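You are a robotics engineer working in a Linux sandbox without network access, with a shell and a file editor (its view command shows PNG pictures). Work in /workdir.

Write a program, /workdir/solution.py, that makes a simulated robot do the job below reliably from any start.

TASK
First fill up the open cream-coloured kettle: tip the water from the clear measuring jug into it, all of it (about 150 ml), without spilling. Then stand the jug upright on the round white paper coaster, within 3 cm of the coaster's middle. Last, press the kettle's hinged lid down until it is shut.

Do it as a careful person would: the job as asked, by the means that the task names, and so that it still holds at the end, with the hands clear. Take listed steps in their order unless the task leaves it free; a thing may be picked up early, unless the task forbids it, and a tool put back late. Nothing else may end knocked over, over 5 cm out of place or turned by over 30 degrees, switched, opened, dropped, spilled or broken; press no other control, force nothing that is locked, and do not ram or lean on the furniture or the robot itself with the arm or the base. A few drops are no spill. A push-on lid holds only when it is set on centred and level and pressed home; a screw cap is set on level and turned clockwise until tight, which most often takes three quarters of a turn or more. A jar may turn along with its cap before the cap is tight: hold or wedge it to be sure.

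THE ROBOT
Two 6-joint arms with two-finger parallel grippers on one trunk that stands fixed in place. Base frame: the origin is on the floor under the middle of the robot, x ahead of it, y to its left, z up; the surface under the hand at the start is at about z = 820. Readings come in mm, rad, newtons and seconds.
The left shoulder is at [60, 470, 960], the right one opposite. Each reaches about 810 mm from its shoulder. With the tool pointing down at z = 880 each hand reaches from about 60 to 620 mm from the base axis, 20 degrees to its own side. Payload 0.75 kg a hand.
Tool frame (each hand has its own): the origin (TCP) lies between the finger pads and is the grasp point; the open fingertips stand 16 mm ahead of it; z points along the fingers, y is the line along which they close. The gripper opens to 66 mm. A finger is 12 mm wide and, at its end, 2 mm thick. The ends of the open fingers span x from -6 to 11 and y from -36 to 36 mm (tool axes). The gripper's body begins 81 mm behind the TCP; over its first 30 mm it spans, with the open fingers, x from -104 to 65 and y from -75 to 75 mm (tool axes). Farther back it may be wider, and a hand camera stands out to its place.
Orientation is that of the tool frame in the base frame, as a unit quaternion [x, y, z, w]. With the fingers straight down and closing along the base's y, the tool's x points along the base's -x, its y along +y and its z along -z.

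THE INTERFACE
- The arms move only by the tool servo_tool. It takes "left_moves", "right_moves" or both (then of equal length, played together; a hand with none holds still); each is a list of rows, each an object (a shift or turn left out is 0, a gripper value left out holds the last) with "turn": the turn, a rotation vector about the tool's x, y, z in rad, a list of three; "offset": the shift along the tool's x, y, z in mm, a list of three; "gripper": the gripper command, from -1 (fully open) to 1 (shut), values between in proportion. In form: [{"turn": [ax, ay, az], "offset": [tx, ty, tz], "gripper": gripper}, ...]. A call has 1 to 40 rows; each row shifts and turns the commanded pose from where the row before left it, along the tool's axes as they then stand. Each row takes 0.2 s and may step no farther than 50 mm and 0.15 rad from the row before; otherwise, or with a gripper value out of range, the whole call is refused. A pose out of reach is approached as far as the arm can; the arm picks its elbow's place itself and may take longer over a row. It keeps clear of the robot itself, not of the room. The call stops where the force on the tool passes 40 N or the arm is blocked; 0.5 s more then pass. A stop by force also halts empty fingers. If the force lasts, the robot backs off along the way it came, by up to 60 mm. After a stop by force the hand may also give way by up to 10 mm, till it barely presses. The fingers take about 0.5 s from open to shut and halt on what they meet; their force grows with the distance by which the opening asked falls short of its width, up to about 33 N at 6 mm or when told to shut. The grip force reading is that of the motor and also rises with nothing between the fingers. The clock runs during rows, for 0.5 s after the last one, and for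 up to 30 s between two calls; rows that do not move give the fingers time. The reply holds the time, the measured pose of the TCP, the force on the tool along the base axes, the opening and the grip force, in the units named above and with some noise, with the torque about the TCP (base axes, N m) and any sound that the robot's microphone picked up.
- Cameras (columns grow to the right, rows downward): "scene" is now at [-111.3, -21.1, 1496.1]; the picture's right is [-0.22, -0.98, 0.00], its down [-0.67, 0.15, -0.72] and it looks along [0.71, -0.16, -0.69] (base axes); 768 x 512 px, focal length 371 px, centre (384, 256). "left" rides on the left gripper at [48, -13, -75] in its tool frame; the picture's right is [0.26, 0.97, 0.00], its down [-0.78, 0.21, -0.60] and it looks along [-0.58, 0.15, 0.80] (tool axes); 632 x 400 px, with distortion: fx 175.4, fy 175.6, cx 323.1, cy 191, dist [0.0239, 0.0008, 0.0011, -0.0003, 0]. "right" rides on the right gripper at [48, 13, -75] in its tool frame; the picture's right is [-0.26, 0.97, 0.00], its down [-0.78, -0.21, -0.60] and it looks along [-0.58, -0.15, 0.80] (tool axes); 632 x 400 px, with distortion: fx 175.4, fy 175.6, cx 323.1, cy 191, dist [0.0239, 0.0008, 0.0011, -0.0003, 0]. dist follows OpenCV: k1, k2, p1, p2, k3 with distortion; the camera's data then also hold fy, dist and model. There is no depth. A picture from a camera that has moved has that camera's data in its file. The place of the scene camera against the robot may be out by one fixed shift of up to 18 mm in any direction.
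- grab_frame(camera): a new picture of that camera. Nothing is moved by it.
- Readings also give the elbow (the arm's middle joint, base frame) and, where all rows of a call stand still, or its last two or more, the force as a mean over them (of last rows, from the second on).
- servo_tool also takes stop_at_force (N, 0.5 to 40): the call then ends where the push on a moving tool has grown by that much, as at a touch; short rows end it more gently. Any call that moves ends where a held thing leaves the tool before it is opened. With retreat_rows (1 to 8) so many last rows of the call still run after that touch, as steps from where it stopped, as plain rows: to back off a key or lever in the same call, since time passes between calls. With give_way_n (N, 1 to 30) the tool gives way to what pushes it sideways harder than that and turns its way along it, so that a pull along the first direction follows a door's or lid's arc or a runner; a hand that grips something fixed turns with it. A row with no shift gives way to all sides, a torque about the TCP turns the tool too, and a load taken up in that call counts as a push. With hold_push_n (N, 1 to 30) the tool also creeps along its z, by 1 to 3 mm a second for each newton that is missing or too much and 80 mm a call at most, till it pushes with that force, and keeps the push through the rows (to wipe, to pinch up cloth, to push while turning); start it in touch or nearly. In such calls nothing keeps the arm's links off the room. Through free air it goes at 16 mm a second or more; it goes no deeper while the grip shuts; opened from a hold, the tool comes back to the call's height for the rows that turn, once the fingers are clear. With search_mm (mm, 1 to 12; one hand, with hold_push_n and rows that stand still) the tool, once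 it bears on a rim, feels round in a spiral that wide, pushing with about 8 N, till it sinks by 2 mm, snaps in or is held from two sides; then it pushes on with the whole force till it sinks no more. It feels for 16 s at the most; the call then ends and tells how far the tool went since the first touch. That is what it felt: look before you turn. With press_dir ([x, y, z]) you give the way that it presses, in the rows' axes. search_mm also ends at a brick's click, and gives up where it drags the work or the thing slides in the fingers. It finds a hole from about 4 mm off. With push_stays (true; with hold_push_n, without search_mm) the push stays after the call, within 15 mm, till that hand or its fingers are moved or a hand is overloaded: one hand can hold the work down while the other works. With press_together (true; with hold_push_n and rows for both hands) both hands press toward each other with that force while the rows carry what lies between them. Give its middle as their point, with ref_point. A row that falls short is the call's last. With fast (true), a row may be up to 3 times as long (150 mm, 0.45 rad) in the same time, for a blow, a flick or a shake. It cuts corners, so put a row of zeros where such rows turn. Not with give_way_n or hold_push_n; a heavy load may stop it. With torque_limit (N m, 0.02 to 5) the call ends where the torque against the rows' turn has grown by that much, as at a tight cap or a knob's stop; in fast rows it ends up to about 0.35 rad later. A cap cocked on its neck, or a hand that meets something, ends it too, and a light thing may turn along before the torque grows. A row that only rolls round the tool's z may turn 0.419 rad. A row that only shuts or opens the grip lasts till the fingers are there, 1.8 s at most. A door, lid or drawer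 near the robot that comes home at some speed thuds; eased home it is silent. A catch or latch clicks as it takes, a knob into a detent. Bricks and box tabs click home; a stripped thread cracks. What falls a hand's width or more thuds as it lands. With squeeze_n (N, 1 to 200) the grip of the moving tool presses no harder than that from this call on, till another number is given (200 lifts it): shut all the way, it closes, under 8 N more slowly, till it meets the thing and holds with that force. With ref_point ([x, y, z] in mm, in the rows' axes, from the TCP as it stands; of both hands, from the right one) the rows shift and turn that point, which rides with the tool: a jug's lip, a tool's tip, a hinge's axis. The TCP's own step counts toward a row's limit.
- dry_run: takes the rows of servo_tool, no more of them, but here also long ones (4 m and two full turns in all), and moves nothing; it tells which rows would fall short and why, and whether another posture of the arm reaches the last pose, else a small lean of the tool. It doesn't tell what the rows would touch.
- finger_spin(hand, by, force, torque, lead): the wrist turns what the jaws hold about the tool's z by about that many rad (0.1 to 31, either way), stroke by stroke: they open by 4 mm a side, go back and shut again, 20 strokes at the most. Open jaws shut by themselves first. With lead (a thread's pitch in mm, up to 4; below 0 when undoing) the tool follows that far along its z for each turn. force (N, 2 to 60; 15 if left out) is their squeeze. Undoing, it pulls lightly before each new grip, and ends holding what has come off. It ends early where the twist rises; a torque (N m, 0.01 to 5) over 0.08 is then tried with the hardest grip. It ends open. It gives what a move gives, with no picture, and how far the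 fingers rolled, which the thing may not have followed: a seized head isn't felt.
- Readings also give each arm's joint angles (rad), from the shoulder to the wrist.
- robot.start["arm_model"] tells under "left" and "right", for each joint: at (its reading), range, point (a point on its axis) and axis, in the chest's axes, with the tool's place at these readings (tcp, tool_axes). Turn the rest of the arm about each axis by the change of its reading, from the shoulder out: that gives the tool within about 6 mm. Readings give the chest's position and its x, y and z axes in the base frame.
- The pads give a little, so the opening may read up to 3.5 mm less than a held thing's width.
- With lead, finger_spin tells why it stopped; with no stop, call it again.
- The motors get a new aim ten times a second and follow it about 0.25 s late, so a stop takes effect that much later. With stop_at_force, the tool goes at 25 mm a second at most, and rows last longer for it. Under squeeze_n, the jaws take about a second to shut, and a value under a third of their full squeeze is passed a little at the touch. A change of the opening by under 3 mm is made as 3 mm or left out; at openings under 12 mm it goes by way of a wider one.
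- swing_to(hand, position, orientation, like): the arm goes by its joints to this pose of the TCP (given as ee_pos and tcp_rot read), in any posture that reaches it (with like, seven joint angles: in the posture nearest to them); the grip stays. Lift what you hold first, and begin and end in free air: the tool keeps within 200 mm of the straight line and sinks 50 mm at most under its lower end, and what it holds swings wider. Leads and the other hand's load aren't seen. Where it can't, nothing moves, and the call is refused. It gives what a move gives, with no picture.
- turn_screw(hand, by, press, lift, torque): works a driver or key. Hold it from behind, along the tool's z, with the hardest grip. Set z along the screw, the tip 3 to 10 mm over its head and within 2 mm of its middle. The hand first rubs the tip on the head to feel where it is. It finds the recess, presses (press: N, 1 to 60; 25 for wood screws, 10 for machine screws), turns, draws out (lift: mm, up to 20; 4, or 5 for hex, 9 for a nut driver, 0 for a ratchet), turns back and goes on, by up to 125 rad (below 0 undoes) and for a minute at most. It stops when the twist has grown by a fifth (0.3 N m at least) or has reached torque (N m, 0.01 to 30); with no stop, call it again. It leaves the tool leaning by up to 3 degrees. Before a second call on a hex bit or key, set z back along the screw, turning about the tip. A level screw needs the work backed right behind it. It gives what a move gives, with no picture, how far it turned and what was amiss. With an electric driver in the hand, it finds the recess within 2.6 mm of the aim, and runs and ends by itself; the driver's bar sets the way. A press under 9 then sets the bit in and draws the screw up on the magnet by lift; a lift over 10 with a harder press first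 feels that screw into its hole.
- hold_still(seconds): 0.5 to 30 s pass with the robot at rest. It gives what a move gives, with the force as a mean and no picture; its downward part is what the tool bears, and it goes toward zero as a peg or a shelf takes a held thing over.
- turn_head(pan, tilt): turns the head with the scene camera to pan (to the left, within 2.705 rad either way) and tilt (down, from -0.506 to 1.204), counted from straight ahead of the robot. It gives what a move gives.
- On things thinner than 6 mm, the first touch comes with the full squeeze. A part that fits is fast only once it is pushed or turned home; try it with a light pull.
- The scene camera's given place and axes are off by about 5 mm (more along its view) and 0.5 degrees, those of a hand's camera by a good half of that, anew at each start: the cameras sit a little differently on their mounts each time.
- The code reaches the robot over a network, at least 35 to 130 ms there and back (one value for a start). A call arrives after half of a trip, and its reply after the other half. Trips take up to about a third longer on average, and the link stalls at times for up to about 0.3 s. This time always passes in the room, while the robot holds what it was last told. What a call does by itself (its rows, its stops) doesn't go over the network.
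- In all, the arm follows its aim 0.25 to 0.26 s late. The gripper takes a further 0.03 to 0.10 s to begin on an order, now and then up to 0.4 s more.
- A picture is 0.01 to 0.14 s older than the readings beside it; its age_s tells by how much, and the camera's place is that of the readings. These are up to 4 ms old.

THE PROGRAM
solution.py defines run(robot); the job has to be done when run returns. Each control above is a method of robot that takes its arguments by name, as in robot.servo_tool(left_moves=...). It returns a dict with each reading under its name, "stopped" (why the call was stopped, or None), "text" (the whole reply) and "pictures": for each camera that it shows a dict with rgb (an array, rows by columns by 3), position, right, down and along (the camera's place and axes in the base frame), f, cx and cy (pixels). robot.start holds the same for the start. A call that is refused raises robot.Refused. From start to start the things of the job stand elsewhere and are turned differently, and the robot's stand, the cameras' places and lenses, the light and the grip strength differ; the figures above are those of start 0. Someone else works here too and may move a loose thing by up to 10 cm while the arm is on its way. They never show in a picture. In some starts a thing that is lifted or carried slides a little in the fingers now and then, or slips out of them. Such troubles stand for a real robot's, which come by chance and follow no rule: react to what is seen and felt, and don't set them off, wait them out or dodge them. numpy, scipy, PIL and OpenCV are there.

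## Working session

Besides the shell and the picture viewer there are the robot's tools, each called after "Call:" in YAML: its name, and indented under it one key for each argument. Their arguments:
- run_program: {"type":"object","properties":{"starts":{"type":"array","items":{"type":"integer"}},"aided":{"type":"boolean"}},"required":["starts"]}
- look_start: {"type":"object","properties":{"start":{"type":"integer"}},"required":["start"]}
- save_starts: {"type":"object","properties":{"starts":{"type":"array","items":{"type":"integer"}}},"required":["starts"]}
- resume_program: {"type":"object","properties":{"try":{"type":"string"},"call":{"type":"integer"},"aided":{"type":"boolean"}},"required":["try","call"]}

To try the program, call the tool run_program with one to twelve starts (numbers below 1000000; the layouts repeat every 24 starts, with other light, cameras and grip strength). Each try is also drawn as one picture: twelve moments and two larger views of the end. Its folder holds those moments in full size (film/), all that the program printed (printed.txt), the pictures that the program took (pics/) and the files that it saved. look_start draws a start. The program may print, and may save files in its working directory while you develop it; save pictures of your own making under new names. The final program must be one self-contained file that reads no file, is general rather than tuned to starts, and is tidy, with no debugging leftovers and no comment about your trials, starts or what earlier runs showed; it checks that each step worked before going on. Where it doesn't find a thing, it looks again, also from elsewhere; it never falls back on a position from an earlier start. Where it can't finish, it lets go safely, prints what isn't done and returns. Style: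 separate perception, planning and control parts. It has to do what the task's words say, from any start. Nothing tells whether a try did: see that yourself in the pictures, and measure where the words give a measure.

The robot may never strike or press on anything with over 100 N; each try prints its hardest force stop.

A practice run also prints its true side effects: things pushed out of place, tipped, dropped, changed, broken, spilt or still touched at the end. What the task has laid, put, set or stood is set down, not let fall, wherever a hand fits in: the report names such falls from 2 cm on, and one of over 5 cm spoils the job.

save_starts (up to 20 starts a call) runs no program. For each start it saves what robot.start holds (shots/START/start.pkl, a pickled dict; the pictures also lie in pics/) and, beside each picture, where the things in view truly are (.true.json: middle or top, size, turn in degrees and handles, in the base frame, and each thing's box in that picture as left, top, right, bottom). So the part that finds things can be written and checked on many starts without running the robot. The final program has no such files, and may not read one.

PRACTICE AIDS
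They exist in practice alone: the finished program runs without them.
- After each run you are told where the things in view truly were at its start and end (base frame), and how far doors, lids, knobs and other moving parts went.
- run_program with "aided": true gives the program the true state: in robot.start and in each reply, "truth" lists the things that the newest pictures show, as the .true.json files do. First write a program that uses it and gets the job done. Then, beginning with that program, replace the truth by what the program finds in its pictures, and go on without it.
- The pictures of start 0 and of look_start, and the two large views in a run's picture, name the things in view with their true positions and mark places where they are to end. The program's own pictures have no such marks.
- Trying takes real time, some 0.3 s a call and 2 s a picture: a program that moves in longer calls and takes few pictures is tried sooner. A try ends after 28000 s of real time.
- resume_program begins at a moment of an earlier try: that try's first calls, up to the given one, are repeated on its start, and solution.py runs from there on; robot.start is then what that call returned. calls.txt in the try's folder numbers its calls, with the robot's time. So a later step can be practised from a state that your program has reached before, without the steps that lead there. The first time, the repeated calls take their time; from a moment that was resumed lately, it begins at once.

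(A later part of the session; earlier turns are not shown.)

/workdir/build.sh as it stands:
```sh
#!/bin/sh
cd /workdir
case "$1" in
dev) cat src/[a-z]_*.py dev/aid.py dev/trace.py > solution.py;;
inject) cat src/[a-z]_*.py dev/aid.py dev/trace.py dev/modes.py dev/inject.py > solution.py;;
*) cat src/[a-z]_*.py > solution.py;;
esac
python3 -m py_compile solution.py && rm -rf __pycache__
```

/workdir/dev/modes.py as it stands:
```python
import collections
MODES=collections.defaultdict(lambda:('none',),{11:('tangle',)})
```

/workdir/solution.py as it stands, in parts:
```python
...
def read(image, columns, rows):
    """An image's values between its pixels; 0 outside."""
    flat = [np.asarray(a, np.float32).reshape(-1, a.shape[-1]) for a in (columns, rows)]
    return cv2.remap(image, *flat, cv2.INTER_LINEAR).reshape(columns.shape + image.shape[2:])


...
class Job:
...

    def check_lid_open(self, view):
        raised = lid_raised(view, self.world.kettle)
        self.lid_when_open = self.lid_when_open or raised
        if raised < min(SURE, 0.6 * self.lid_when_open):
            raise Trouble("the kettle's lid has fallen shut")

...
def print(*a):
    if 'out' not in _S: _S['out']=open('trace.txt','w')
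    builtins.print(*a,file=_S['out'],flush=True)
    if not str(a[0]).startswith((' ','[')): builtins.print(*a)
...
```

Call:
run_program:
  starts: [323,321]
  aided: true

```text
start 323: the program ran to its end; ended at 152 s after 82 calls; force stops 0; side effects: none; picture: runs/023_start323/film.png
truly, at the start (base frame, mm): measuring jug middle [285.0, 65.0, 892.0], turned -90.0 degrees; kettle middle [306.0, -190.0, 918.0], turned -5.0 degrees; right coaster top [555.0, 167.0, 820.0], turned 98.0 degrees; kettle lid middle [328.0, -191.0, 1076.0], turned to 81.8 degrees (shut 0.0, open 82.0); mirror cloth middle [347.0, 558.0, 823.0], its own corners [[237.0, 673.0, 823.0], [230.0, 456.0, 823.0], [450.0, 448.0, 823.0], [457.0, 665.0, 823.0]], 100% lying open; mug middle [530.0, 390.0, 867.0], turned -20.0 degrees; cleaning cloth middle [347.0, 298.0, 823.0], its own corners [[237.0, 413.0, 823.0], [231.0, 195.0, 823.0], [451.0, 188.0, 823.0], [457.0, 406.0, 823.0]], 100% lying open; kettle switch middle [322.0, -288.0, 842.0], turned to 0.0 degrees (shut 0.0, open 14.0)
truly, at the end (base frame, mm): measuring jug middle [549.0, 167.0, 893.0], turned -170.0 degrees; kettle middle [306.0, -190.0, 918.0], turned -5.0 degrees; right coaster top [555.0, 167.0, 820.0], turned 98.0 degrees; kettle lid middle [278.0, -187.0, 1019.0], turned to -0.0 degrees (shut 0.0, open 82.0); mirror cloth middle [347.0, 558.0, 823.0], its own corners [[237.0, 673.0, 823.0], [230.0, 456.0, 823.0], [450.0, 448.0, 823.0], [457.0, 665.0, 823.0]], 100% lying open; kettle switch middle [322.0, -288.0, 842.0], turned to 0.0 degrees (shut 0.0, open 14.0); cleaning cloth middle [347.0, 298.0, 823.0], its own corners [[237.0, 413.0, 823.0], [231.0, 195.0, 823.0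], [451.0, 188.0, 823.0], [457.0, 406.0, 823.0]], 100% lying open; mug middle [530.0, 390.0, 867.0], turned -20.0 degrees
truly, parts that move: kettle lid turns from 0 (shut) to 82 (open) degrees: 81.8 at the start, -0 to 81.8 on the way, -0 at the end; kettle switch turns from 0 (shut) to 14 (open) degrees: 0 at the start, 0 to 0 on the way, 0 at the end; top linen drawer slides from 0 (shut) to 360 (open) mm: 0 at the start, 0 to 0 on the way, 0 at the end; small spray bottle trigger turns from 0 (shut) to 20 (open) degrees: -0 at the start, -0 to -0 on the way, -0 at the end; make-up mirror turns from 0 (shut) to 35 (open) degrees: -0 at the start, -0 to -0 on the way, -0 at the end; hair dryer switch slides from 0 (shut) to 16 (open) mm: -0 at the start, -0 to -0 on the way, -0 at the end
INJECT ('tangle',)
Done: fill the kettle
Trouble: the right arm does not get to where it is sent
Done: stand the jug on the coaster
Done: shut the lid
Done: see that the jug is still on the coaster

start 321: the program ran to its end; ended at 154 s after 79 calls; force stops 0; side effects: none; picture: runs/023_start321/film.png
truly, at the start (base frame, mm): measuring jug middle [404.0, 164.0, 892.0], turned -90.0 degrees; kettle middle [342.0, -118.0, 918.0], turned -50.0 degrees; kettle lid middle [357.0, -134.0, 1076.0], turned to 81.8 degrees (shut 0.0, open 82.0); cleaning cloth middle [347.0, 398.0, 823.0], its own corners [[237.0, 513.0, 823.0], [231.0, 295.0, 823.0], [451.0, 288.0, 823.0], [457.0, 506.0, 823.0]], 100% lying open; mug middle [530.0, 490.0, 867.0], turned -20.0 degrees; mirror cloth middle [347.0, 658.0, 823.0], its own corners [[237.0, 773.0, 823.0], [230.0, 556.0, 823.0], [450.0, 548.0, 823.0], [457.0, 765.0, 823.0]], 100% lying open; kettle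 switch middle [284.0, -199.0, 842.0], turned to 0.0 degrees (shut 0.0, open 14.0); spent reed middle [650.0, -452.0, 917.0], turned -90.0 degrees
truly, at the end (base frame, mm): measuring jug middle [557.0, 249.0, 893.0], turned -162.0 degrees; kettle middle [342.0, -118.0, 918.0], turned -50.0 degrees; kettle lid middle [325.0, -96.0, 1019.0], turned to -0.0 degrees (shut 0.0, open 82.0); cleaning cloth middle [347.0, 398.0, 823.0], its own corners [[237.0, 513.0, 823.0], [231.0, 295.0, 823.0], [451.0, 288.0, 823.0], [457.0, 506.0, 823.0]], 100% lying open; mug middle [530.0, 490.0, 867.0], turned -20.0 degrees; mirror cloth middle [347.0, 658.0, 823.0], its own corners [[237.0, 773.0, 823.0], [230.0, 556.0, 823.0], [450.0, 548.0, 823.0], [457.0, 765.0, 823.0]], 100% lying open; kettle switch middle [284.0, -199.0, 842.0], turned to 0.0 degrees (shut 0.0, open 14.0); spent reed middle [650.0, -452.0, 917.0], turned -90.0 degrees
truly, parts that move: kettle lid turns from 0 (shut) to 82 (open) degrees: 81.8 at the start, -0 to 81.8 on the way, -0 at the end; kettle switch turns from 0 (shut) to 14 (open) degrees: 0 at the start, 0 to 0 on the way, 0 at the end; small spray bottle trigger turns from 0 (shut) to 20 (open) degrees: -0 at the start, -0 to -0 on the way, -0 at the end; top linen drawer slides from 0 (shut) to 360 (open) mm: 0 at the start, 0 to 0 on the way, 0 at the end; make-up mirror arm turns from 0 (shut) to 60 (open) degrees: 60 at the start, 60 to 60 on the way, 60 at the end; hair dryer switch slides from 0 (shut) to 16 (open) mm: -0 at the start, -0 to -0 on the way, -0 at the end; make-up mirror turns from 0 (shut) to 35 (open) degrees: -0 at the start, -0 to -0 on the way, -0 at the end
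INJECT ('none',)
Done: fill the kettle
Done: stand the jug on the coaster
Done: shut the lid
Done: see that the jug is still on the coaster
```

```bash
cd /workdir && grep -n "NOTE\|Trouble\|travel\|grip \[" runs/023_start323/trace.txt | cut -c1-200; grep -n "swing" runs/023_start323/calls.txt; grep "grip \[" runs/023_start321/trace.txt | tr -s ' ' | tr '\n' ';'
```

```text
7:[1 t0.0] travel ('left', [246.0, -9.0, 923.0], [1.0, 0.01, -0.03])
24:        grip [-95.3, -9.5, 94.3] w 6.0
28:        grip [-96.2, -8.3, 93.1] w 6.0
35:        grip [-93.1, -10.5, 93.3] w 5.5
39:[20 t33.2] travel ('right', [180.0, -356.0, 1063.0], [0.6, 0.58, -0.55])
47:        grip [-93.1, -10.5, 94.2] w 5.5
55:        grip [-92.3, -15.3, 94.3] w 5.0
63:        grip [-93.0, -16.6, 94.5] w 5.0
71:        grip [-92.2, -18.0, 93.5] w 5.0
79:        grip [-92.2, -16.6, 93.6] w 5.0
93:        grip [-91.5, -21.3, 92.5] w 5.0
95:[49 t82.8] travel ('right', [307.0, -285.0, 1223.0], [-0.01, -0.01, -1.0])
96:     NOTE 50 None ["right hand out of reach, approached as far as the arm can: row 2 (row 2: the arm can't take that pose from this posture; short by 6.0 mm and 0.07 rad)"]
97:Trouble: the right arm does not get to where it is sent
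99:        grip [-91.3, -21.8, 92.7] w 5.0
107:        grip [-91.1, -19.9, 92.4] w 4.8
122:[63 t106.6] travel ('left', [300.0, 470.0, 1158.0], [-0.01, -0.0, -1.0])
133:[66 t113.3] travel ('right', [416.0, -307.0, 979.0], [-0.6, 0.6, -0.52])
137:[69 t121.7] travel ('right', [384.0, -225.0, 1153.0], [-0.15, 0.15, -0.98])
147:     NOTE 78 None ['heard: click']
150:[79 t144.5] travel ('right', [307.0, -285.0, 1223.0], [-0.01, -0.01, -1.0])
52:52 87.4 s swing_to
 grip [-91.1, -8.9, 98.7] w 6.0; grip [-90.5, -9.5, 97.4] w 6.0; grip [-91.5, -10.6, 97.3] w 5.7; grip [-90.8, -13.1, 98.0] w 5.7; grip [-90.5, -13.4, 96.7] w 5.2; grip [-90.8, -13.6, 93.3] w 5.2; grip [-89.5, -14.9, 93.3] w 5.2; grip [-89.1, -16.4, 92.7] w 5.2; grip [-90.7, -16.4, 93.1] w 3.9; grip [-92.5, -22.6, 90.1] w 2.1;
```

```bash
cd /workdir && ./build.sh && python3 - <<'E'
import ast,re,collections
s=open('solution.py').read(); t=ast.parse(s)
names=collections.Counter(re.findall(r'\b\w+\b',s))
for n in ast.walk(t):
    if isinstance(n,(ast.FunctionDef,ast.ClassDef)) and names[n.name]<2: print('unused',n.name)
    if isinstance(n,ast.Name) and isinstance(n.ctx,ast.Store) and names[n.id]<2: print('unused',n.id)
print(max(map(len,s.split('\n'))),len(s.split('\n')), 'open(' in s.replace('check_lid_open(',''), 'pickle' in s)
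E
```

```text
unused run
124 1866 False False
```

Call:
run_program:
  starts: [324,325,326,327,328,329,330,331,332,333,334,335]

```text
start 324: the program ran to its end; ended at 232 s after 129 calls; force stops 0; side effects: none; picture: runs/024_start324/film.png
truly, at the start (base frame, mm): measuring jug middle [452.0, 130.0, 892.0], turned -90.0 degrees; kettle middle [543.0, -237.0, 918.0], turned -49.0 degrees; right coaster top [735.0, 217.0, 820.0], turned 141.0 degrees; kettle lid middle [557.0, -253.0, 1076.0], turned to 81.8 degrees (shut 0.0, open 82.0); make-up mirror arm middle [582.0, 632.0, 1380.0], turned to 60.0 degrees (shut 0.0, open 60.0); kettle switch middle [486.0, -318.0, 842.0], turned to 0.0 degrees (shut 0.0, open 14.0); cleaning cloth middle [497.0, 348.0, 823.0], its own corners [[387.0, 463.0, 823.0], [381.0, 245.0, 823.0], [601.0, 238.0, 823.0], [607.0, 456.0, 823.0]], 100% lying open; mirror cloth middle [497.0, 608.0, 823.0], its own corners [[387.0, 723.0, 823.0], [380.0, 506.0, 823.0], [600.0, 498.0, 823.0], [607.0, 715.0, 823.0]], 100% lying open
truly, at the end (base frame, mm): measuring jug middle [726.0, 214.0, 893.0], turned -159.0 degrees; kettle middle [543.0, -237.0, 918.0], turned -49.0 degrees; right coaster top [735.0, 217.0, 820.0], turned 141.0 degrees; kettle lid middle [525.0, -215.0, 1019.0], turned to -0.0 degrees (shut 0.0, open 82.0); make-up mirror arm middle [582.0, 632.0, 1380.0], turned to 60.0 degrees (shut 0.0, open 60.0); kettle switch middle [486.0, -318.0, 842.0], turned to 0.0 degrees (shut 0.0, open 14.0); cleaning cloth middle [497.0, 348.0, 823.0], its own corners [[387.0, 463.0, 823.0], [381.0, 245.0, 823.0], [601.0, 238.0, 823.0], [607.0, 456.0, 823.0]], 100% lying open; mirror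 cloth middle [497.0, 608.0, 823.0], its own corners [[387.0, 723.0, 823.0], [380.0, 506.0, 823.0], [600.0, 498.0, 823.0], [607.0, 715.0, 823.0]], 100% lying open
truly, parts that move: kettle lid turns from 0 (shut) to 82 (open) degrees: 81.8 at the start, -0 to 81.8 on the way, -0 at the end; make-up mirror arm turns from 0 (shut) to 60 (open) degrees: 60 at the start, 60 to 60 on the way, 60 at the end; kettle switch turns from 0 (shut) to 14 (open) degrees: 0 at the start, 0 to 0 on the way, 0 at the end; top linen drawer slides from 0 (shut) to 360 (open) mm: 0 at the start, 0 to 0 on the way, 0 at the end; small spray bottle trigger turns from 0 (shut) to 20 (open) degrees: -0 at the start, -0 to -0 on the way, -0 at the end; hair dryer switch slides from 0 (shut) to 16 (open) mm: -0 at the start, -0 to -0 on the way, -0 at the end
Done: fill the kettle
Done: stand the jug on the coaster
Done: shut the lid
Done: see that the jug is still on the coaster

start 325: the program ran to its end; ended at 263 s after 152 calls; force stops 4, the hardest at 40 N; side effects: none; picture: runs/024_start325/film.png
truly, at the start (base frame, mm): measuring jug middle [447.0, 196.0, 892.0], turned -90.0 degrees; kettle middle [473.0, -65.0, 918.0], turned 98.0 degrees; right coaster top [611.0, 250.0, 820.0], turned -111.0 degrees; kettle lid middle [469.0, -43.0, 1076.0], turned to 81.8 degrees (shut 0.0, open 82.0); cleaning cloth middle [497.0, 448.0, 823.0], its own corners [[387.0, 563.0, 823.0], [381.0, 345.0, 823.0], [601.0, 338.0, 823.0], [607.0, 556.0, 823.0]], 100% lying open; make-up mirror arm middle [582.0, 732.0, 1380.0], turned to 60.0 degrees (shut 0.0, open 60.0)
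truly, at the end (base frame, mm): measuring jug middle [611.0, 241.0, 893.0], turned -90.0 degrees; kettle middle [473.0, -65.0, 918.0], turned 98.0 degrees; right coaster top [611.0, 250.0, 820.0], turned -111.0 degrees; kettle lid middle [469.0, -43.0, 1076.0], turned to 81.8 degrees (shut 0.0, open 82.0); cleaning cloth middle [497.0, 448.0, 823.0], its own corners [[387.0, 563.0, 823.0], [381.0, 345.0, 823.0], [601.0, 338.0, 823.0], [607.0, 556.0, 823.0]], 100% lying open; make-up mirror arm middle [582.0, 732.0, 1380.0], turned to 60.0 degrees (shut 0.0, open 60.0)
truly, parts that move: kettle lid turns from 0 (shut) to 82 (open) degrees: 81.8 at the start, 81.8 to 81.8 on the way, 81.8 at the end; make-up mirror arm turns from 0 (shut) to 60 (open) degrees: 60 at the start, 60 to 60 on the way, 60 at the end; kettle switch turns from 0 (shut) to 14 (open) degrees: 0 at the start, 0 to 0 on the way, 0 at the end; top linen drawer slides from 0 (shut) to 360 (open) mm: 0 at the start, 0 to 0 on the way, 0 at the end; small spray bottle trigger turns from 0 (shut) to 20 (open) degrees: -0 at the start, -0 to -0 on the way, -0 at the end
Done: fill the kettle
Done: stand the jug on the coaster
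Trouble: stopped in row 8 (right hand): the force on the tool passed its limit at 40 N (the readings are from after the stop); the commanded pose is now the measured one
Trouble: the right arm does not get to where it is sent
Trouble: the right arm does not get to where it is sent
Trouble: the right arm does not get to where it is sent
Trouble: stopped in row 4 (right hand): the force on the tool passed its limit at 40 N (the readings are from after the stop); the commanded pose is now the measured one
Trouble: stopped in row 3 (right hand): the force on the tool passed its limit at 40 N (the readings are from after the stop); the commanded pose is now the measured one
Trouble: stopped in row 4 (right hand): the force on the tool passed its limit at 40 N (the readings are from after the stop); the commanded pose is now the measured one
Trouble: the right arm does not get to where it is sent
Trouble: the right arm does not get to where it is sent
Trouble: the right arm does not get to where it is sent
Trouble: the right arm does not get to where it is sent
Trouble: the right arm does not get to where it is sent
Trouble: the right arm does not get to where it is sent
Trouble: the right arm does not get to where it is sent
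Trouble: the right arm does not get to where it is sent
Trouble: the right arm does not get to where it is sent
Trouble: the right arm does not get to where it is sent
Trouble: the right arm does not get to where it is sent
Trouble: the right arm does not get to where it is sent
Trouble: the right arm does not get to where it is sent
Trouble: the right arm does not get to where it is sent
Trouble: the right arm does not get to where it is sent
Trouble: the right arm does not get to where it is sent
Trouble: the right arm does not get to where it is sent
Not done: shut the lid; see that the jug is still on the coaster

start 326: the program ran to its end; ended at 198 s after 108 calls; force stops 0; side effects: none; picture: runs/024_start326/film.png
truly, at the start (base frame, mm): measuring jug middle [519.0, 83.0, 892.0], turned -90.0 degrees; kettle middle [355.0, -161.0, 918.0], turned -115.0 degrees; right coaster top [664.0, 221.0, 820.0], turned -77.0 degrees; kettle lid middle [346.0, -181.0, 1076.0], turned to 81.8 degrees (shut 0.0, open 82.0); make-up mirror arm middle [482.0, 632.0, 1380.0], turned to 60.0 degrees (shut 0.0, open 60.0); cleaning cloth middle [397.0, 348.0, 823.0], its own corners [[287.0, 463.0, 823.0], [281.0, 245.0, 823.0], [501.0, 238.0, 823.0], [507.0, 456.0, 823.0]], 100% lying open; mirror cloth middle [397.0, 608.0, 823.0], its own corners [[287.0, 723.0, 823.0], [280.0, 506.0, 823.0], [500.0, 498.0, 823.0], [507.0, 715.0, 823.0]], 100% lying open; mug middle [580.0, 440.0, 867.0], turned -20.0 degrees; make-up mirror middle [533.0, 602.0, 1480.0], turned to -0.0 degrees (shut 0.0, open 35.0)
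truly, at the end (base frame, mm): measuring jug middle [673.0, 233.0, 893.0], turned 111.0 degrees; kettle middle [355.0, -161.0, 918.0], turned -115.0 degrees; kettle lid middle [367.0, -136.0, 1019.0], turned to -0.0 degrees (shut 0.0, open 82.0); make-up mirror arm middle [482.0, 632.0, 1380.0], turned to 60.0 degrees (shut 0.0, open 60.0); cleaning cloth middle [397.0, 348.0, 823.0], its own corners [[287.0, 463.0, 823.0], [281.0, 245.0, 823.0], [501.0, 238.0, 823.0], [507.0, 456.0, 823.0]], 100% lying open; mirror cloth middle [397.0, 608.0, 823.0], its own corners [[287.0, 723.0, 823.0], [280.0, 506.0, 823.0], [500.0, 498.0, 823.0], [507.0, 715.0, 823.0]], 100% lying open; mug middle [580.0, 440.0, 867.0], turned -20.0 degrees; make-up mirror middle [533.0, 602.0, 1480.0], turned to -0.0 degrees (shut 0.0, open 35.0)
truly, parts that move: kettle lid turns from 0 (shut) to 82 (open) degrees: 81.8 at the start, -0 to 81.8 on the way, -0 at the end; make-up mirror arm turns from 0 (shut) to 60 (open) degrees: 60 at the start, 60 to 60 on the way, 60 at the end; make-up mirror turns from 0 (shut) to 35 (open) degrees: -0 at the start, -0 to -0 on the way, -0 at the end; kettle switch turns from 0 (shut) to 14 (open) degrees: 0 at the start, 0 to 0 on the way, 0 at the end; small spray bottle trigger turns from 0 (shut) to 20 (open) degrees: -0 at the start, -0 to -0 on the way, -0 at the end; top linen drawer slides from 0 (shut) to 360 (open) mm: 0 at the start, 0 to 0 on the way, 0 at the end; hair dryer switch slides from 0 (shut) to 16 (open) mm: -0 at the start, -0 to -0 on the way, -0 at the end
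Done: fill the kettle
Done: stand the jug on the coaster
Done: shut the lid
Done: see that the jug is still on the coaster

start 327: the program ran to its end; ended at 146 s after 78 calls; force stops 0; side effects: none; picture: runs/024_start327/film.png
truly, at the start (base frame, mm): measuring jug middle [310.0, 208.0, 892.0], turned -90.0 degrees; kettle middle [374.0, -128.0, 918.0], turned -60.0 degrees; right coaster top [595.0, 344.0, 820.0], turned -65.0 degrees; kettle lid middle [385.0, -147.0, 1076.0], turned to 81.8 degrees (shut 0.0, open 82.0); cleaning cloth middle [397.0, 448.0, 823.0], its own corners [[287.0, 563.0, 823.0], [281.0, 345.0, 823.0], [501.0, 338.0, 823.0], [507.0, 556.0, 823.0]], 100% lying open; mug middle [580.0, 540.0, 867.0], turned -20.0 degrees; kettle switch middle [303.0, -198.0, 842.0], turned to 0.0 degrees (shut 0.0, open 14.0); mirror cloth middle [397.0, 708.0, 823.0], its own corners [[287.0, 823.0, 823.0], [280.0, 606.0, 823.0], [500.0, 598.0, 823.0], [507.0, 815.0, 823.0]], 100% lying open
truly, at the end (base frame, mm): measuring jug middle [593.0, 341.0, 893.0], turned -161.0 degrees; kettle middle [374.0, -128.0, 918.0], turned -60.0 degrees; kettle lid middle [360.0, -104.0, 1019.0], turned to -0.0 degrees (shut 0.0, open 82.0); cleaning cloth middle [397.0, 448.0, 823.0], its own corners [[287.0, 563.0, 823.0], [281.0, 345.0, 823.0], [501.0, 338.0, 823.0], [507.0, 556.0, 823.0]], 100% lying open; mug middle [580.0, 540.0, 867.0], turned -20.0 degrees; kettle switch middle [303.0, -198.0, 842.0], turned to 0.0 degrees (shut 0.0, open 14.0); mirror cloth middle [397.0, 708.0, 823.0], its own corners [[287.0, 823.0, 823.0], [280.0, 606.0, 823.0], [500.0, 598.0, 823.0], [507.0, 815.0, 823.0]], 100% lying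 open
truly, parts that move: kettle lid turns from 0 (shut) to 82 (open) degrees: 81.8 at the start, -0 to 81.8 on the way, -0 at the end; kettle switch turns from 0 (shut) to 14 (open) degrees: 0 at the start, 0 to 0 on the way, 0 at the end; top linen drawer slides from 0 (shut) to 360 (open) mm: 0 at the start, 0 to 0 on the way, 0 at the end; small spray bottle trigger turns from 0 (shut) to 20 (open) degrees: -0 at the start, -0 to -0 on the way, -0 at the end; make-up mirror turns from 0 (shut) to 35 (open) degrees: -0 at the start, -0 to -0 on the way, -0 at the end; hair dryer switch slides from 0 (shut) to 16 (open) mm: -0 at the start, -0 to -0 on the way, -0 at the end
Done: fill the kettle
Done: stand the jug on the coaster
Done: shut the lid
Done: see that the jug is still on the coaster

start 328: the program ran to its end; ended at 184 s after 102 calls; force stops 0; side effects: none; picture: runs/024_start328/film.png
truly, at the start (base frame, mm): measuring jug middle [300.0, 146.0, 892.0], turned -90.0 degrees; kettle middle [416.0, -77.0, 918.0], turned 97.0 degrees; right coaster top [624.0, 272.0, 820.0], turned 76.0 degrees; kettle lid middle [413.0, -55.0, 1076.0], turned to 81.8 degrees (shut 0.0, open 82.0); cleaning cloth middle [347.0, 398.0, 823.0], its own corners [[237.0, 513.0, 823.0], [231.0, 295.0, 823.0], [451.0, 288.0, 823.0], [457.0, 506.0, 823.0]], 100% lying open; mug middle [530.0, 490.0, 867.0], turned -20.0 degrees; mirror cloth middle [347.0, 658.0, 823.0], its own corners [[237.0, 773.0, 823.0], [230.0, 556.0, 823.0], [450.0, 548.0, 823.0], [457.0, 765.0, 823.0]], 100% lying open; spent reed middle [650.0, -452.0, 917.0], turned -90.0 degrees
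truly, at the end (base frame, mm): measuring jug middle [615.0, 269.0, 893.0], turned -139.0 degrees; kettle middle [416.0, -77.0, 918.0], turned 97.0 degrees; right coaster top [624.0, 272.0, 820.0], turned 76.0 degrees; kettle lid middle [419.0, -105.0, 1019.0], turned to -0.0 degrees (shut 0.0, open 82.0); cleaning cloth middle [347.0, 398.0, 823.0], its own corners [[237.0, 513.0, 823.0], [231.0, 295.0, 823.0], [451.0, 288.0, 823.0], [457.0, 506.0, 823.0]], 100% lying open; mug middle [530.0, 490.0, 867.0], turned -20.0 degrees; mirror cloth middle [347.0, 658.0, 823.0], its own corners [[237.0, 773.0, 823.0], [230.0, 556.0, 823.0], [450.0, 548.0, 823.0], [457.0, 765.0, 823.0]], 100% lying open; spent reed middle [650.0, -452.0, 917.0], turned -90.0 degrees
truly, parts that move: kettle lid turns from 0 (shut) to 82 (open) degrees: 81.8 at the start, -0 to 81.8 on the way, -0 at the end; kettle switch turns from 0 (shut) to 14 (open) degrees: 0 at the start, 0 to 0 on the way, 0 at the end; make-up mirror arm turns from 0 (shut) to 60 (open) degrees: 60 at the start, 60 to 60 on the way, 60 at the end; top linen drawer slides from 0 (shut) to 360 (open) mm: 0 at the start, 0 to 0 on the way, 0 at the end; make-up mirror turns from 0 (shut) to 35 (open) degrees: -0 at the start, -0 to -0 on the way, -0 at the end; small spray bottle trigger turns from 0 (shut) to 20 (open) degrees: -0 at the start, -0 to -0 on the way, -0 at the end; hair dryer switch slides from 0 (shut) to 16 (open) mm: -0 at the start, -0 to -0 on the way, -0 at the end
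Done: fill the kettle
Done: stand the jug on the coaster
Done: shut the lid
Done: see that the jug is still on the coaster

start 329: the program ran to its end; ended at 144 s after 77 calls; force stops 0; side effects: none; picture: runs/024_start329/film.png
truly, at the start (base frame, mm): measuring jug middle [324.0, 157.0, 892.0], turned -90.0 degrees; kettle middle [394.0, -77.0, 918.0], turned -56.0 degrees; right coaster top [495.0, 175.0, 820.0], turned -113.0 degrees; kettle lid middle [406.0, -95.0, 1076.0], turned to 81.8 degrees (shut 0.0, open 82.0); cleaning cloth middle [347.0, 398.0, 823.0], its own corners [[237.0, 513.0, 823.0], [231.0, 295.0, 823.0], [451.0, 288.0, 823.0], [457.0, 506.0, 823.0]], 100% lying open; mug middle [530.0, 490.0, 867.0], turned -20.0 degrees; mirror cloth middle [347.0, 658.0, 823.0], its own corners [[237.0, 773.0, 823.0], [230.0, 556.0, 823.0], [450.0, 548.0, 823.0], [457.0, 765.0, 823.0]], 100% lying open; spent reed middle [650.0, -452.0, 917.0], turned -90.0 degrees; kettle switch middle [327.0, -151.0, 842.0], turned to 0.0 degrees (shut 0.0, open 14.0)
truly, at the end (base frame, mm): measuring jug middle [481.0, 171.0, 893.0], turned 180.0 degrees; kettle middle [394.0, -77.0, 918.0], turned -56.0 degrees; right coaster top [495.0, 175.0, 820.0], turned -114.0 degrees; kettle lid middle [378.0, -54.0, 1019.0], turned to -0.0 degrees (shut 0.0, open 82.0); cleaning cloth middle [347.0, 398.0, 823.0], its own corners [[237.0, 513.0, 823.0], [231.0, 295.0, 823.0], [451.0, 288.0, 823.0], [457.0, 506.0, 823.0]], 100% lying open; mug middle [530.0, 490.0, 867.0], turned -20.0 degrees; mirror cloth middle [347.0, 658.0, 823.0], its own corners [[237.0, 773.0, 823.0], [230.0, 556.0, 823.0], [450.0, 548.0, 823.0],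 [457.0, 765.0, 823.0]], 100% lying open; spent reed middle [650.0, -452.0, 917.0], turned -90.0 degrees; kettle switch middle [327.0, -151.0, 842.0], turned to 0.0 degrees (shut 0.0, open 14.0)
truly, parts that move: kettle lid turns from 0 (shut) to 82 (open) degrees: 81.8 at the start, -0 to 81.8 on the way, -0 at the end; kettle switch turns from 0 (shut) to 14 (open) degrees: 0 at the start, 0 to 0 on the way, 0 at the end; small spray bottle trigger turns from 0 (shut) to 20 (open) degrees: -0 at the start, -0 to -0 on the way, -0 at the end; top linen drawer slides from 0 (shut) to 360 (open) mm: 0 at the start, 0 to 0 on the way, 0 at the end; make-up mirror arm turns from 0 (shut) to 60 (open) degrees: 60 at the start, 60 to 60 on the way, 60 at the end; make-up mirror turns from 0 (shut) to 35 (open) degrees: -0 at the start, -0 to -0 on the way, -0 at the end; hair dryer switch slides from 0 (shut) to 16 (open) mm: -0 at the start, -0 to -0 on the way, -0 at the end
Done: fill the kettle
Done: stand the jug on the coaster
Done: shut the lid
Done: see that the jug is still on the coaster

start 330: the program ran to its end; ended at 192 s after 101 calls; force stops 0; side effects: none; picture: runs/024_start330/film.png
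truly, at the start (base frame, mm): measuring jug middle [422.0, 127.0, 892.0], turned -90.0 degrees; kettle middle [358.0, -115.0, 918.0], turned -61.0 degrees; right coaster top [570.0, 162.0, 820.0], turned -18.0 degrees; kettle lid middle [369.0, -133.0, 1076.0], turned to 81.8 degrees (shut 0.0, open 82.0); cleaning cloth middle [397.0, 348.0, 823.0], its own corners [[287.0, 463.0, 823.0], [281.0, 245.0, 823.0], [501.0, 238.0, 823.0], [507.0, 456.0, 823.0]], 100% lying open; mirror cloth middle [397.0, 608.0, 823.0], its own corners [[287.0, 723.0, 823.0], [280.0, 506.0, 823.0], [500.0, 498.0, 823.0], [507.0, 715.0, 823.0]], 100% lying open; mug middle [580.0, 440.0, 867.0], turned -20.0 degrees; kettle switch middle [285.0, -182.0, 842.0], turned to 0.0 degrees (shut 0.0, open 14.0)
truly, at the end (base frame, mm): measuring jug middle [570.0, 166.0, 893.0], turned -179.0 degrees; kettle middle [358.0, -115.0, 918.0], turned -61.0 degrees; kettle lid middle [345.0, -90.0, 1019.0], turned to -0.0 degrees (shut 0.0, open 82.0); cleaning cloth middle [397.0, 348.0, 823.0], its own corners [[287.0, 463.0, 823.0], [281.0, 245.0, 823.0], [501.0, 238.0, 823.0], [507.0, 456.0, 823.0]], 100% lying open; mirror cloth middle [397.0, 608.0, 823.0], its own corners [[287.0, 723.0, 823.0], [280.0, 506.0, 823.0], [500.0, 498.0, 823.0], [507.0, 715.0, 823.0]], 100% lying open; mug middle [580.0, 440.0, 867.0], turned -20.0 degrees; kettle switch middle [285.0, -182.0, 842.0], turned to 0.0 degrees (shut 0.0, open 14.0)
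truly, parts that move: kettle lid turns from 0 (shut) to 82 (open) degrees: 81.8 at the start, -0 to 81.8 on the way, -0 at the end; kettle switch turns from 0 (shut) to 14 (open) degrees: 0 at the start, 0 to 0 on the way, 0 at the end; top linen drawer slides from 0 (shut) to 360 (open) mm: 0 at the start, 0 to 0 on the way, 0 at the end; small spray bottle trigger turns from 0 (shut) to 20 (open) degrees: -0 at the start, -0 to -0 on the way, -0 at the end; make-up mirror arm turns from 0 (shut) to 60 (open) degrees: 60 at the start, 60 to 60 on the way, 60 at the end; make-up mirror turns from 0 (shut) to 35 (open) degrees: -0 at the start, -0 to -0 on the way, -0 at the end
Done: fill the kettle
Done: stand the jug on the coaster
Done: shut the lid
Done: see that the jug is still on the coaster

start 331: the program ran to its end; ended at 228 s after 128 calls; force stops 0; side effects: none; picture: runs/024_start331/film.png
truly, at the start (base frame, mm): measuring jug middle [492.0, 191.0, 892.0], turned -90.0 degrees; kettle middle [456.0, -77.0, 918.0], turned 131.0 degrees; kettle lid middle [442.0, -61.0, 1076.0], turned to 81.8 degrees (shut 0.0, open 82.0); cleaning cloth middle [447.0, 398.0, 823.0], its own corners [[337.0, 513.0, 823.0], [331.0, 295.0, 823.0], [551.0, 288.0, 823.0], [557.0, 506.0, 823.0]], 100% lying open; make-up mirror arm middle [532.0, 682.0, 1380.0], turned to 60.0 degrees (shut 0.0, open 60.0); mirror cloth middle [447.0, 658.0, 823.0], its own corners [[337.0, 773.0, 823.0], [330.0, 556.0, 823.0], [550.0, 548.0, 823.0], [557.0, 765.0, 823.0]], 100% lying open; mug middle [630.0, 490.0, 867.0], turned -20.0 degrees
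truly, at the end (base frame, mm): measuring jug middle [662.0, 182.0, 893.0], turned -100.0 degrees; kettle middle [456.0, -77.0, 918.0], turned 131.0 degrees; kettle lid middle [474.0, -99.0, 1019.0], turned to -0.0 degrees (shut 0.0, open 82.0); cleaning cloth middle [447.0, 398.0, 823.0], its own corners [[337.0, 513.0, 823.0], [331.0, 295.0, 823.0], [551.0, 288.0, 823.0], [557.0, 506.0, 823.0]], 100% lying open; make-up mirror arm middle [532.0, 682.0, 1380.0], turned to 60.0 degrees (shut 0.0, open 60.0); mirror cloth middle [447.0, 658.0, 823.0], its own corners [[337.0, 773.0, 823.0], [330.0, 556.0, 823.0], [550.0, 548.0, 823.0], [557.0, 765.0, 823.0]], 100% lying open; mug middle [630.0, 490.0, 867.0], turned -20.0 degrees
truly, parts that move: kettle lid turns from 0 (shut) to 82 (open) degrees: 81.8 at the start, -0 to 81.8 on the way, -0 at the end; make-up mirror arm turns from 0 (shut) to 60 (open) degrees: 60 at the start, 60 to 60 on the way, 60 at the end; kettle switch turns from 0 (shut) to 14 (open) degrees: 0 at the start, 0 to 0 on the way, 0 at the end; top linen drawer slides from 0 (shut) to 360 (open) mm: 0 at the start, 0 to 0 on the way, 0 at the end; small spray bottle trigger turns from 0 (shut) to 20 (open) degrees: -0 at the start, -0 to -0 on the way, -0 at the end; hair dryer switch slides from 0 (shut) to 16 (open) mm: -0 at the start, -0 to -0 on the way, -0 at the end
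Done: fill the kettle
Done: stand the jug on the coaster
Done: shut the lid
Done: see that the jug is still on the coaster

start 332: the program ran to its end; ended at 150 s after 79 calls; force stops 0; side effects: none; picture: runs/024_start332/film.png
truly, at the start (base frame, mm): measuring jug middle [369.0, 184.0, 892.0], turned -90.0 degrees; kettle middle [386.0, -123.0, 918.0], turned -15.0 degrees; right coaster top [602.0, 335.0, 820.0], turned -54.0 degrees; kettle lid middle [408.0, -128.0, 1076.0], turned to 81.8 degrees (shut 0.0, open 82.0); cleaning cloth middle [347.0, 398.0, 823.0], its own corners [[237.0, 513.0, 823.0], [231.0, 295.0, 823.0], [451.0, 288.0, 823.0], [457.0, 506.0, 823.0]], 100% lying open; mug middle [530.0, 490.0, 867.0], turned -20.0 degrees; mirror cloth middle [347.0, 658.0, 823.0], its own corners [[237.0, 773.0, 823.0], [230.0, 556.0, 823.0], [450.0, 548.0, 823.0], [457.0, 765.0, 823.0]], 100% lying open; kettle switch middle [385.0, -223.0, 842.0], turned to 0.0 degrees (shut 0.0, open 14.0); spent reed middle [650.0, -452.0, 917.0], turned -90.0 degrees
truly, at the end (base frame, mm): measuring jug middle [596.0, 329.0, 893.0], turned -140.0 degrees; kettle middle [386.0, -123.0, 918.0], turned -15.0 degrees; kettle lid middle [359.0, -115.0, 1019.0], turned to -0.0 degrees (shut 0.0, open 82.0); cleaning cloth middle [347.0, 398.0, 823.0], its own corners [[237.0, 513.0, 823.0], [231.0, 295.0, 823.0], [451.0, 288.0, 823.0], [457.0, 506.0, 823.0]], 100% lying open; mug middle [530.0, 490.0, 867.0], turned -20.0 degrees; mirror cloth middle [347.0, 658.0, 823.0], its own corners [[237.0, 773.0, 823.0], [230.0, 556.0, 823.0], [450.0, 548.0, 823.0], [457.0, 765.0, 823.0]], 100% lying open; kettle switch middle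 [385.0, -223.0, 842.0], turned to 0.0 degrees (shut 0.0, open 14.0); spent reed middle [650.0, -452.0, 917.0], turned -90.0 degrees
truly, parts that move: kettle lid turns from 0 (shut) to 82 (open) degrees: 81.8 at the start, -0 to 81.8 on the way, -0 at the end; kettle switch turns from 0 (shut) to 14 (open) degrees: 0 at the start, 0 to 0 on the way, 0 at the end; top linen drawer slides from 0 (shut) to 360 (open) mm: 0 at the start, 0 to 0 on the way, 0 at the end; hair dryer switch slides from 0 (shut) to 16 (open) mm: -0 at the start, -0 to -0 on the way, -0 at the end; small spray bottle trigger turns from 0 (shut) to 20 (open) degrees: -0 at the start, -0 to -0 on the way, -0 at the end; make-up mirror arm turns from 0 (shut) to 60 (open) degrees: 60 at the start, 60 to 60 on the way, 60 at the end; make-up mirror turns from 0 (shut) to 35 (open) degrees: -0 at the start, -0 to -0 on the way, -0 at the end
Done: fill the kettle
Done: stand the jug on the coaster
Done: shut the lid
Done: see that the jug is still on the coaster

start 333: the program ran to its end; ended at 197 s after 106 calls; force stops 0; side effects: none; picture: runs/024_start333/film.png
truly, at the start (base frame, mm): measuring jug middle [490.0, 100.0, 892.0], turned -90.0 degrees; kettle middle [419.0, -171.0, 918.0], turned 45.0 degrees; right coaster top [625.0, 280.0, 820.0], turned -20.0 degrees; kettle lid middle [434.0, -155.0, 1076.0], turned to 81.8 degrees (shut 0.0, open 82.0); cleaning cloth middle [397.0, 348.0, 823.0], its own corners [[287.0, 463.0, 823.0], [281.0, 245.0, 823.0], [501.0, 238.0, 823.0], [507.0, 456.0, 823.0]], 100% lying open; mirror cloth middle [397.0, 608.0, 823.0], its own corners [[287.0, 723.0, 823.0], [280.0, 506.0, 823.0], [500.0, 498.0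, 823.0], [507.0, 715.0, 823.0]], 100% lying open; mug middle [580.0, 440.0, 867.0], turned -20.0 degrees
truly, at the end (base frame, mm): measuring jug middle [617.0, 273.0, 893.0], turned -87.0 degrees; kettle middle [419.0, -171.0, 918.0], turned 45.0 degrees; right coaster top [625.0, 280.0, 820.0], turned -20.0 degrees; kettle lid middle [399.0, -190.0, 1019.0], turned to -0.0 degrees (shut 0.0, open 82.0); cleaning cloth middle [397.0, 348.0, 823.0], its own corners [[287.0, 463.0, 823.0], [281.0, 245.0, 823.0], [501.0, 238.0, 823.0], [507.0, 456.0, 823.0]], 100% lying open; mirror cloth middle [397.0, 608.0, 823.0], its own corners [[287.0, 723.0, 823.0], [280.0, 506.0, 823.0], [500.0, 498.0, 823.0], [507.0, 715.0, 823.0]], 100% lying open; mug middle [580.0, 440.0, 867.0], turned -20.0 degrees
truly, parts that move: kettle lid turns from 0 (shut) to 82 (open) degrees: 81.8 at the start, -0 to 81.8 on the way, -0 at the end; kettle switch turns from 0 (shut) to 14 (open) degrees: 0 at the start, 0 to 0 on the way, 0 at the end; top linen drawer slides from 0 (shut) to 360 (open) mm: 0 at the start, 0 to 0 on the way, 0 at the end; small spray bottle trigger turns from 0 (shut) to 20 (open) degrees: -0 at the start, -0 to -0 on the way, -0 at the end; make-up mirror arm turns from 0 (shut) to 60 (open) degrees: 60 at the start, 60 to 60 on the way, 60 at the end; make-up mirror turns from 0 (shut) to 35 (open) degrees: -0 at the start, -0 to -0 on the way, -0 at the end; hair dryer switch slides from 0 (shut) to 16 (open) mm: -0 at the start, -0 to -0 on the way, -0 at the end
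Done: fill the kettle
Done: stand the jug on the coaster
Done: shut the lid
Done: see that the jug is still on the coaster

start 334: the program ran to its end; ended at 184 s after 103 calls; force stops 0; side effects: none; picture: runs/024_start334/film.png
truly, at the start (base frame, mm): measuring jug middle [277.0, 132.0, 892.0], turned -90.0 degrees; kettle middle [403.0, -117.0, 918.0], turned 75.0 degrees; right coaster top [482.0, 206.0, 820.0], turned -56.0 degrees; kettle lid middle [409.0, -96.0, 1076.0], turned to 81.8 degrees (shut 0.0, open 82.0); cleaning cloth middle [347.0, 398.0, 823.0], its own corners [[237.0, 513.0, 823.0], [231.0, 295.0, 823.0], [451.0, 288.0, 823.0], [457.0, 506.0, 823.0]], 100% lying open; mug middle [530.0, 490.0, 867.0], turned -20.0 degrees; mirror cloth middle [347.0, 658.0, 823.0], its own corners [[237.0, 773.0, 823.0], [230.0, 556.0, 823.0], [450.0, 548.0, 823.0], [457.0, 765.0, 823.0]], 100% lying open; spent reed middle [650.0, -452.0, 917.0], turned -90.0 degrees
truly, at the end (base frame, mm): measuring jug middle [485.0, 201.0, 893.0], turned -88.0 degrees; kettle middle [403.0, -117.0, 918.0], turned 75.0 degrees; kettle lid middle [395.0, -144.0, 1019.0], turned to -0.0 degrees (shut 0.0, open 82.0); cleaning cloth middle [347.0, 398.0, 823.0], its own corners [[237.0, 513.0, 823.0], [231.0, 295.0, 823.0], [451.0, 288.0, 823.0], [457.0, 506.0, 823.0]], 100% lying open; mug middle [530.0, 490.0, 867.0], turned -20.0 degrees; mirror cloth middle [347.0, 658.0, 823.0], its own corners [[237.0, 773.0, 823.0], [230.0, 556.0, 823.0], [450.0, 548.0, 823.0], [457.0, 765.0, 823.0]], 100% lying open; spent reed middle [650.0, -452.0, 917.0], turned -90.0 degrees
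truly, parts that move: kettle lid turns from 0 (shut) to 82 (open) degrees: 81.8 at the start, -0 to 81.8 on the way, -0 at the end; make-up mirror arm turns from 0 (shut) to 60 (open) degrees: 60 at the start, 60 to 60 on the way, 60 at the end; make-up mirror turns from 0 (shut) to 35 (open) degrees: -0 at the start, -0 to -0 on the way, -0 at the end; kettle switch turns from 0 (shut) to 14 (open) degrees: 0 at the start, 0 to 0 on the way, 0 at the end; hair dryer switch slides from 0 (shut) to 16 (open) mm: -0 at the start, -0 to -0 on the way, -0 at the end; top linen drawer slides from 0 (shut) to 360 (open) mm: 0 at the start, 0 to 0 on the way, 0 at the end; small spray bottle trigger turns from 0 (shut) to 20 (open) degrees: -0 at the start, -0 to -0 on the way, -0 at the end
Done: fill the kettle
Done: stand the jug on the coaster
Done: shut the lid
Done: see that the jug is still on the coaster

start 335: the program ran to its end; ended at 195 s after 106 calls; force stops 0; side effects: none; picture: runs/024_start335/film.png
truly, at the start (base frame, mm): measuring jug middle [407.0, 139.0, 892.0], turned -90.0 degrees; kettle middle [390.0, -128.0, 918.0], turned 109.0 degrees; kettle lid middle [382.0, -108.0, 1076.0], turned to 81.8 degrees (shut 0.0, open 82.0); make-up mirror arm middle [482.0, 632.0, 1380.0], turned to 60.0 degrees (shut 0.0, open 60.0); cleaning cloth middle [397.0, 348.0, 823.0], its own corners [[287.0, 463.0, 823.0], [281.0, 245.0, 823.0], [501.0, 238.0, 823.0], [507.0, 456.0, 823.0]], 100% lying open; mirror cloth middle [397.0, 608.0, 823.0], its own corners [[287.0, 723.0, 823.0], [280.0, 506.0, 823.0], [500.0, 498.0, 823.0], [507.0, 715.0, 823.0]], 100% lying open; mug middle [580.0, 440.0, 867.0], turned -20.0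 degrees; make-up mirror middle [533.0, 602.0, 1480.0], turned to -0.0 degrees (shut 0.0, open 35.0)
truly, at the end (base frame, mm): measuring jug middle [542.0, 142.0, 893.0], turned -90.0 degrees; kettle middle [390.0, -128.0, 918.0], turned 109.0 degrees; right coaster top [547.0, 152.0, 820.0], turned -39.0 degrees; kettle lid middle [398.0, -155.0, 1019.0], turned to -0.0 degrees (shut 0.0, open 82.0); make-up mirror arm middle [482.0, 632.0, 1380.0], turned to 60.0 degrees (shut 0.0, open 60.0); cleaning cloth middle [397.0, 348.0, 823.0], its own corners [[287.0, 463.0, 823.0], [281.0, 245.0, 823.0], [501.0, 238.0, 823.0], [507.0, 456.0, 823.0]], 100% lying open; mirror cloth middle [397.0, 608.0, 823.0], its own corners [[287.0, 723.0, 823.0], [280.0, 506.0, 823.0], [500.0, 498.0, 823.0], [507.0, 715.0, 823.0]], 100% lying open; mug middle [580.0, 440.0, 867.0], turned -20.0 degrees; make-up mirror middle [533.0, 602.0, 1480.0], turned to -0.0 degrees (shut 0.0, open 35.0)
truly, parts that move: kettle lid turns from 0 (shut) to 82 (open) degrees: 81.8 at the start, -0 to 81.8 on the way, -0 at the end; make-up mirror arm turns from 0 (shut) to 60 (open) degrees: 60 at the start, 60 to 60 on the way, 60 at the end; make-up mirror turns from 0 (shut) to 35 (open) degrees: -0 at the start, -0 to -0 on the way, -0 at the end; kettle switch turns from 0 (shut) to 14 (open) degrees: 0 at the start, 0 to 0 on the way, 0 at the end; top linen drawer slides from 0 (shut) to 360 (open) mm: 0 at the start, 0 to 0 on the way, 0 at the end; small spray bottle trigger turns from 0 (shut) to 20 (open) degrees: -0 at the start, -0 to -0 on the way, -0 at the end
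Done: fill the kettle
Done: stand the jug on the coaster
Done: shut the lid
Done: see that the jug is still on the coaster
```

View /workdir/runs/024_start325/film.png

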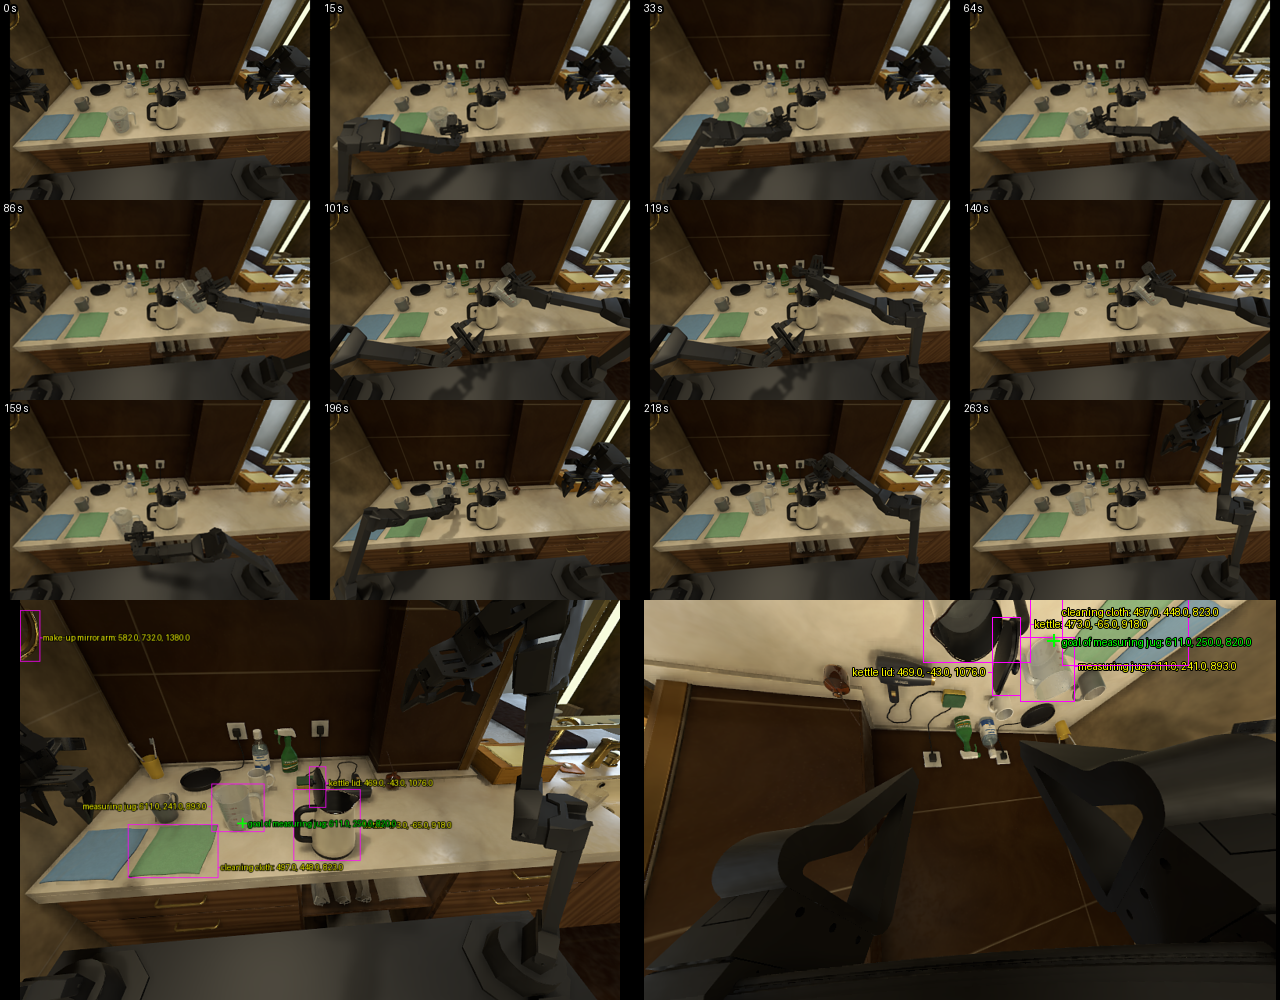

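```bash
cd /workdir && tail -42 runs/024_start325/calls.txt | tr '\n' ';'; ./build.sh dev
```

```text
111 193.9 s grab_frame;112 196.4 s servo_tool;113 196.4 s grab_frame;114 198.0 s servo_tool;115 199.8 s servo_tool;116 200.8 s servo_tool;117 201.7 s servo_tool;118 204.1 s servo_tool;119 206.5 s servo_tool;120 212.1 s servo_tool;121 212.2 s grab_frame;122 212.7 s grab_frame;123 218.4 s servo_tool;124 218.5 s grab_frame;125 218.8 s grab_frame;126 228.5 s servo_tool;127 229.7 s servo_tool;128 229.8 s grab_frame;129 232.0 s servo_tool;130 233.6 s servo_tool;131 234.9 s servo_tool;132 236.1 s servo_tool;133 237.6 s servo_tool;134 238.7 s servo_tool;135 240.9 s servo_tool;136 242.2 s servo_tool;137 243.5 s servo_tool;138 244.6 s servo_tool;139 246.1 s servo_tool;140 247.4 s servo_tool;141 248.7 s servo_tool;142 250.0 s servo_tool;143 251.3 s servo_tool;144 252.6 s servo_tool;145 254.0 s servo_tool;146 255.3 s servo_tool;147 256.6 s servo_tool;148 257.9 s servo_tool;149 259.3 s servo_tool;150 260.6 s servo_tool;151 261.9 s servo_tool;152 263.3 s servo_tool;
```

Call:
run_program:
  starts: [325]
  aided: true

```text
start 325: the program ran to its end; ended at 247 s after 134 calls; force stops 0; side effects: none; picture: runs/025_start325/film.png
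truly, at the start (base frame, mm): measuring jug middle [447.0, 196.0, 892.0], turned -90.0 degrees; kettle middle [473.0, -65.0, 918.0], turned 98.0 degrees; right coaster top [611.0, 250.0, 820.0], turned -111.0 degrees; kettle lid middle [469.0, -43.0, 1076.0], turned to 81.8 degrees (shut 0.0, open 82.0); cleaning cloth middle [497.0, 448.0, 823.0], its own corners [[387.0, 563.0, 823.0], [381.0, 345.0, 823.0], [601.0, 338.0, 823.0], [607.0, 556.0, 823.0]], 100% lying open; make-up mirror arm middle [582.0, 732.0, 1380.0], turned to 60.0 degrees (shut 0.0, open 60.0)
truly, at the end (base frame, mm): measuring jug middle [611.0, 242.0, 893.0], turned -92.0 degrees; kettle middle [473.0, -65.0, 918.0], turned 98.0 degrees; right coaster top [611.0, 250.0, 820.0], turned -111.0 degrees; kettle lid middle [476.0, -93.0, 1019.0], turned to -0.0 degrees (shut 0.0, open 82.0); cleaning cloth middle [497.0, 448.0, 823.0], its own corners [[387.0, 563.0, 823.0], [381.0, 345.0, 823.0], [601.0, 338.0, 823.0], [607.0, 556.0, 823.0]], 100% lying open; make-up mirror arm middle [582.0, 732.0, 1380.0], turned to 60.0 degrees (shut 0.0, open 60.0)
truly, parts that move: kettle lid turns from 0 (shut) to 82 (open) degrees: 81.8 at the start, -0 to 81.8 on the way, -0 at the end; make-up mirror arm turns from 0 (shut) to 60 (open) degrees: 60 at the start, 60 to 60 on the way, 60 at the end; kettle switch turns from 0 (shut) to 14 (open) degrees: 0 at the start, 0 to 0 on the way, 0 at the end; top linen drawer slides from 0 (shut) to 360 (open) mm: 0 at the start, 0 to 0 on the way, 0 at the end; hair dryer switch slides from 0 (shut) to 16 (open) mm: -0 at the start, -0 to -0 on the way, -0 at the end; small spray bottle trigger turns from 0 (shut) to 20 (open) degrees: -0 at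 the start, -0 to -0 on the way, -0 at the end
Done: fill the kettle
Done: stand the jug on the coaster
Done: shut the lid
Done: see that the jug is still on the coaster
```

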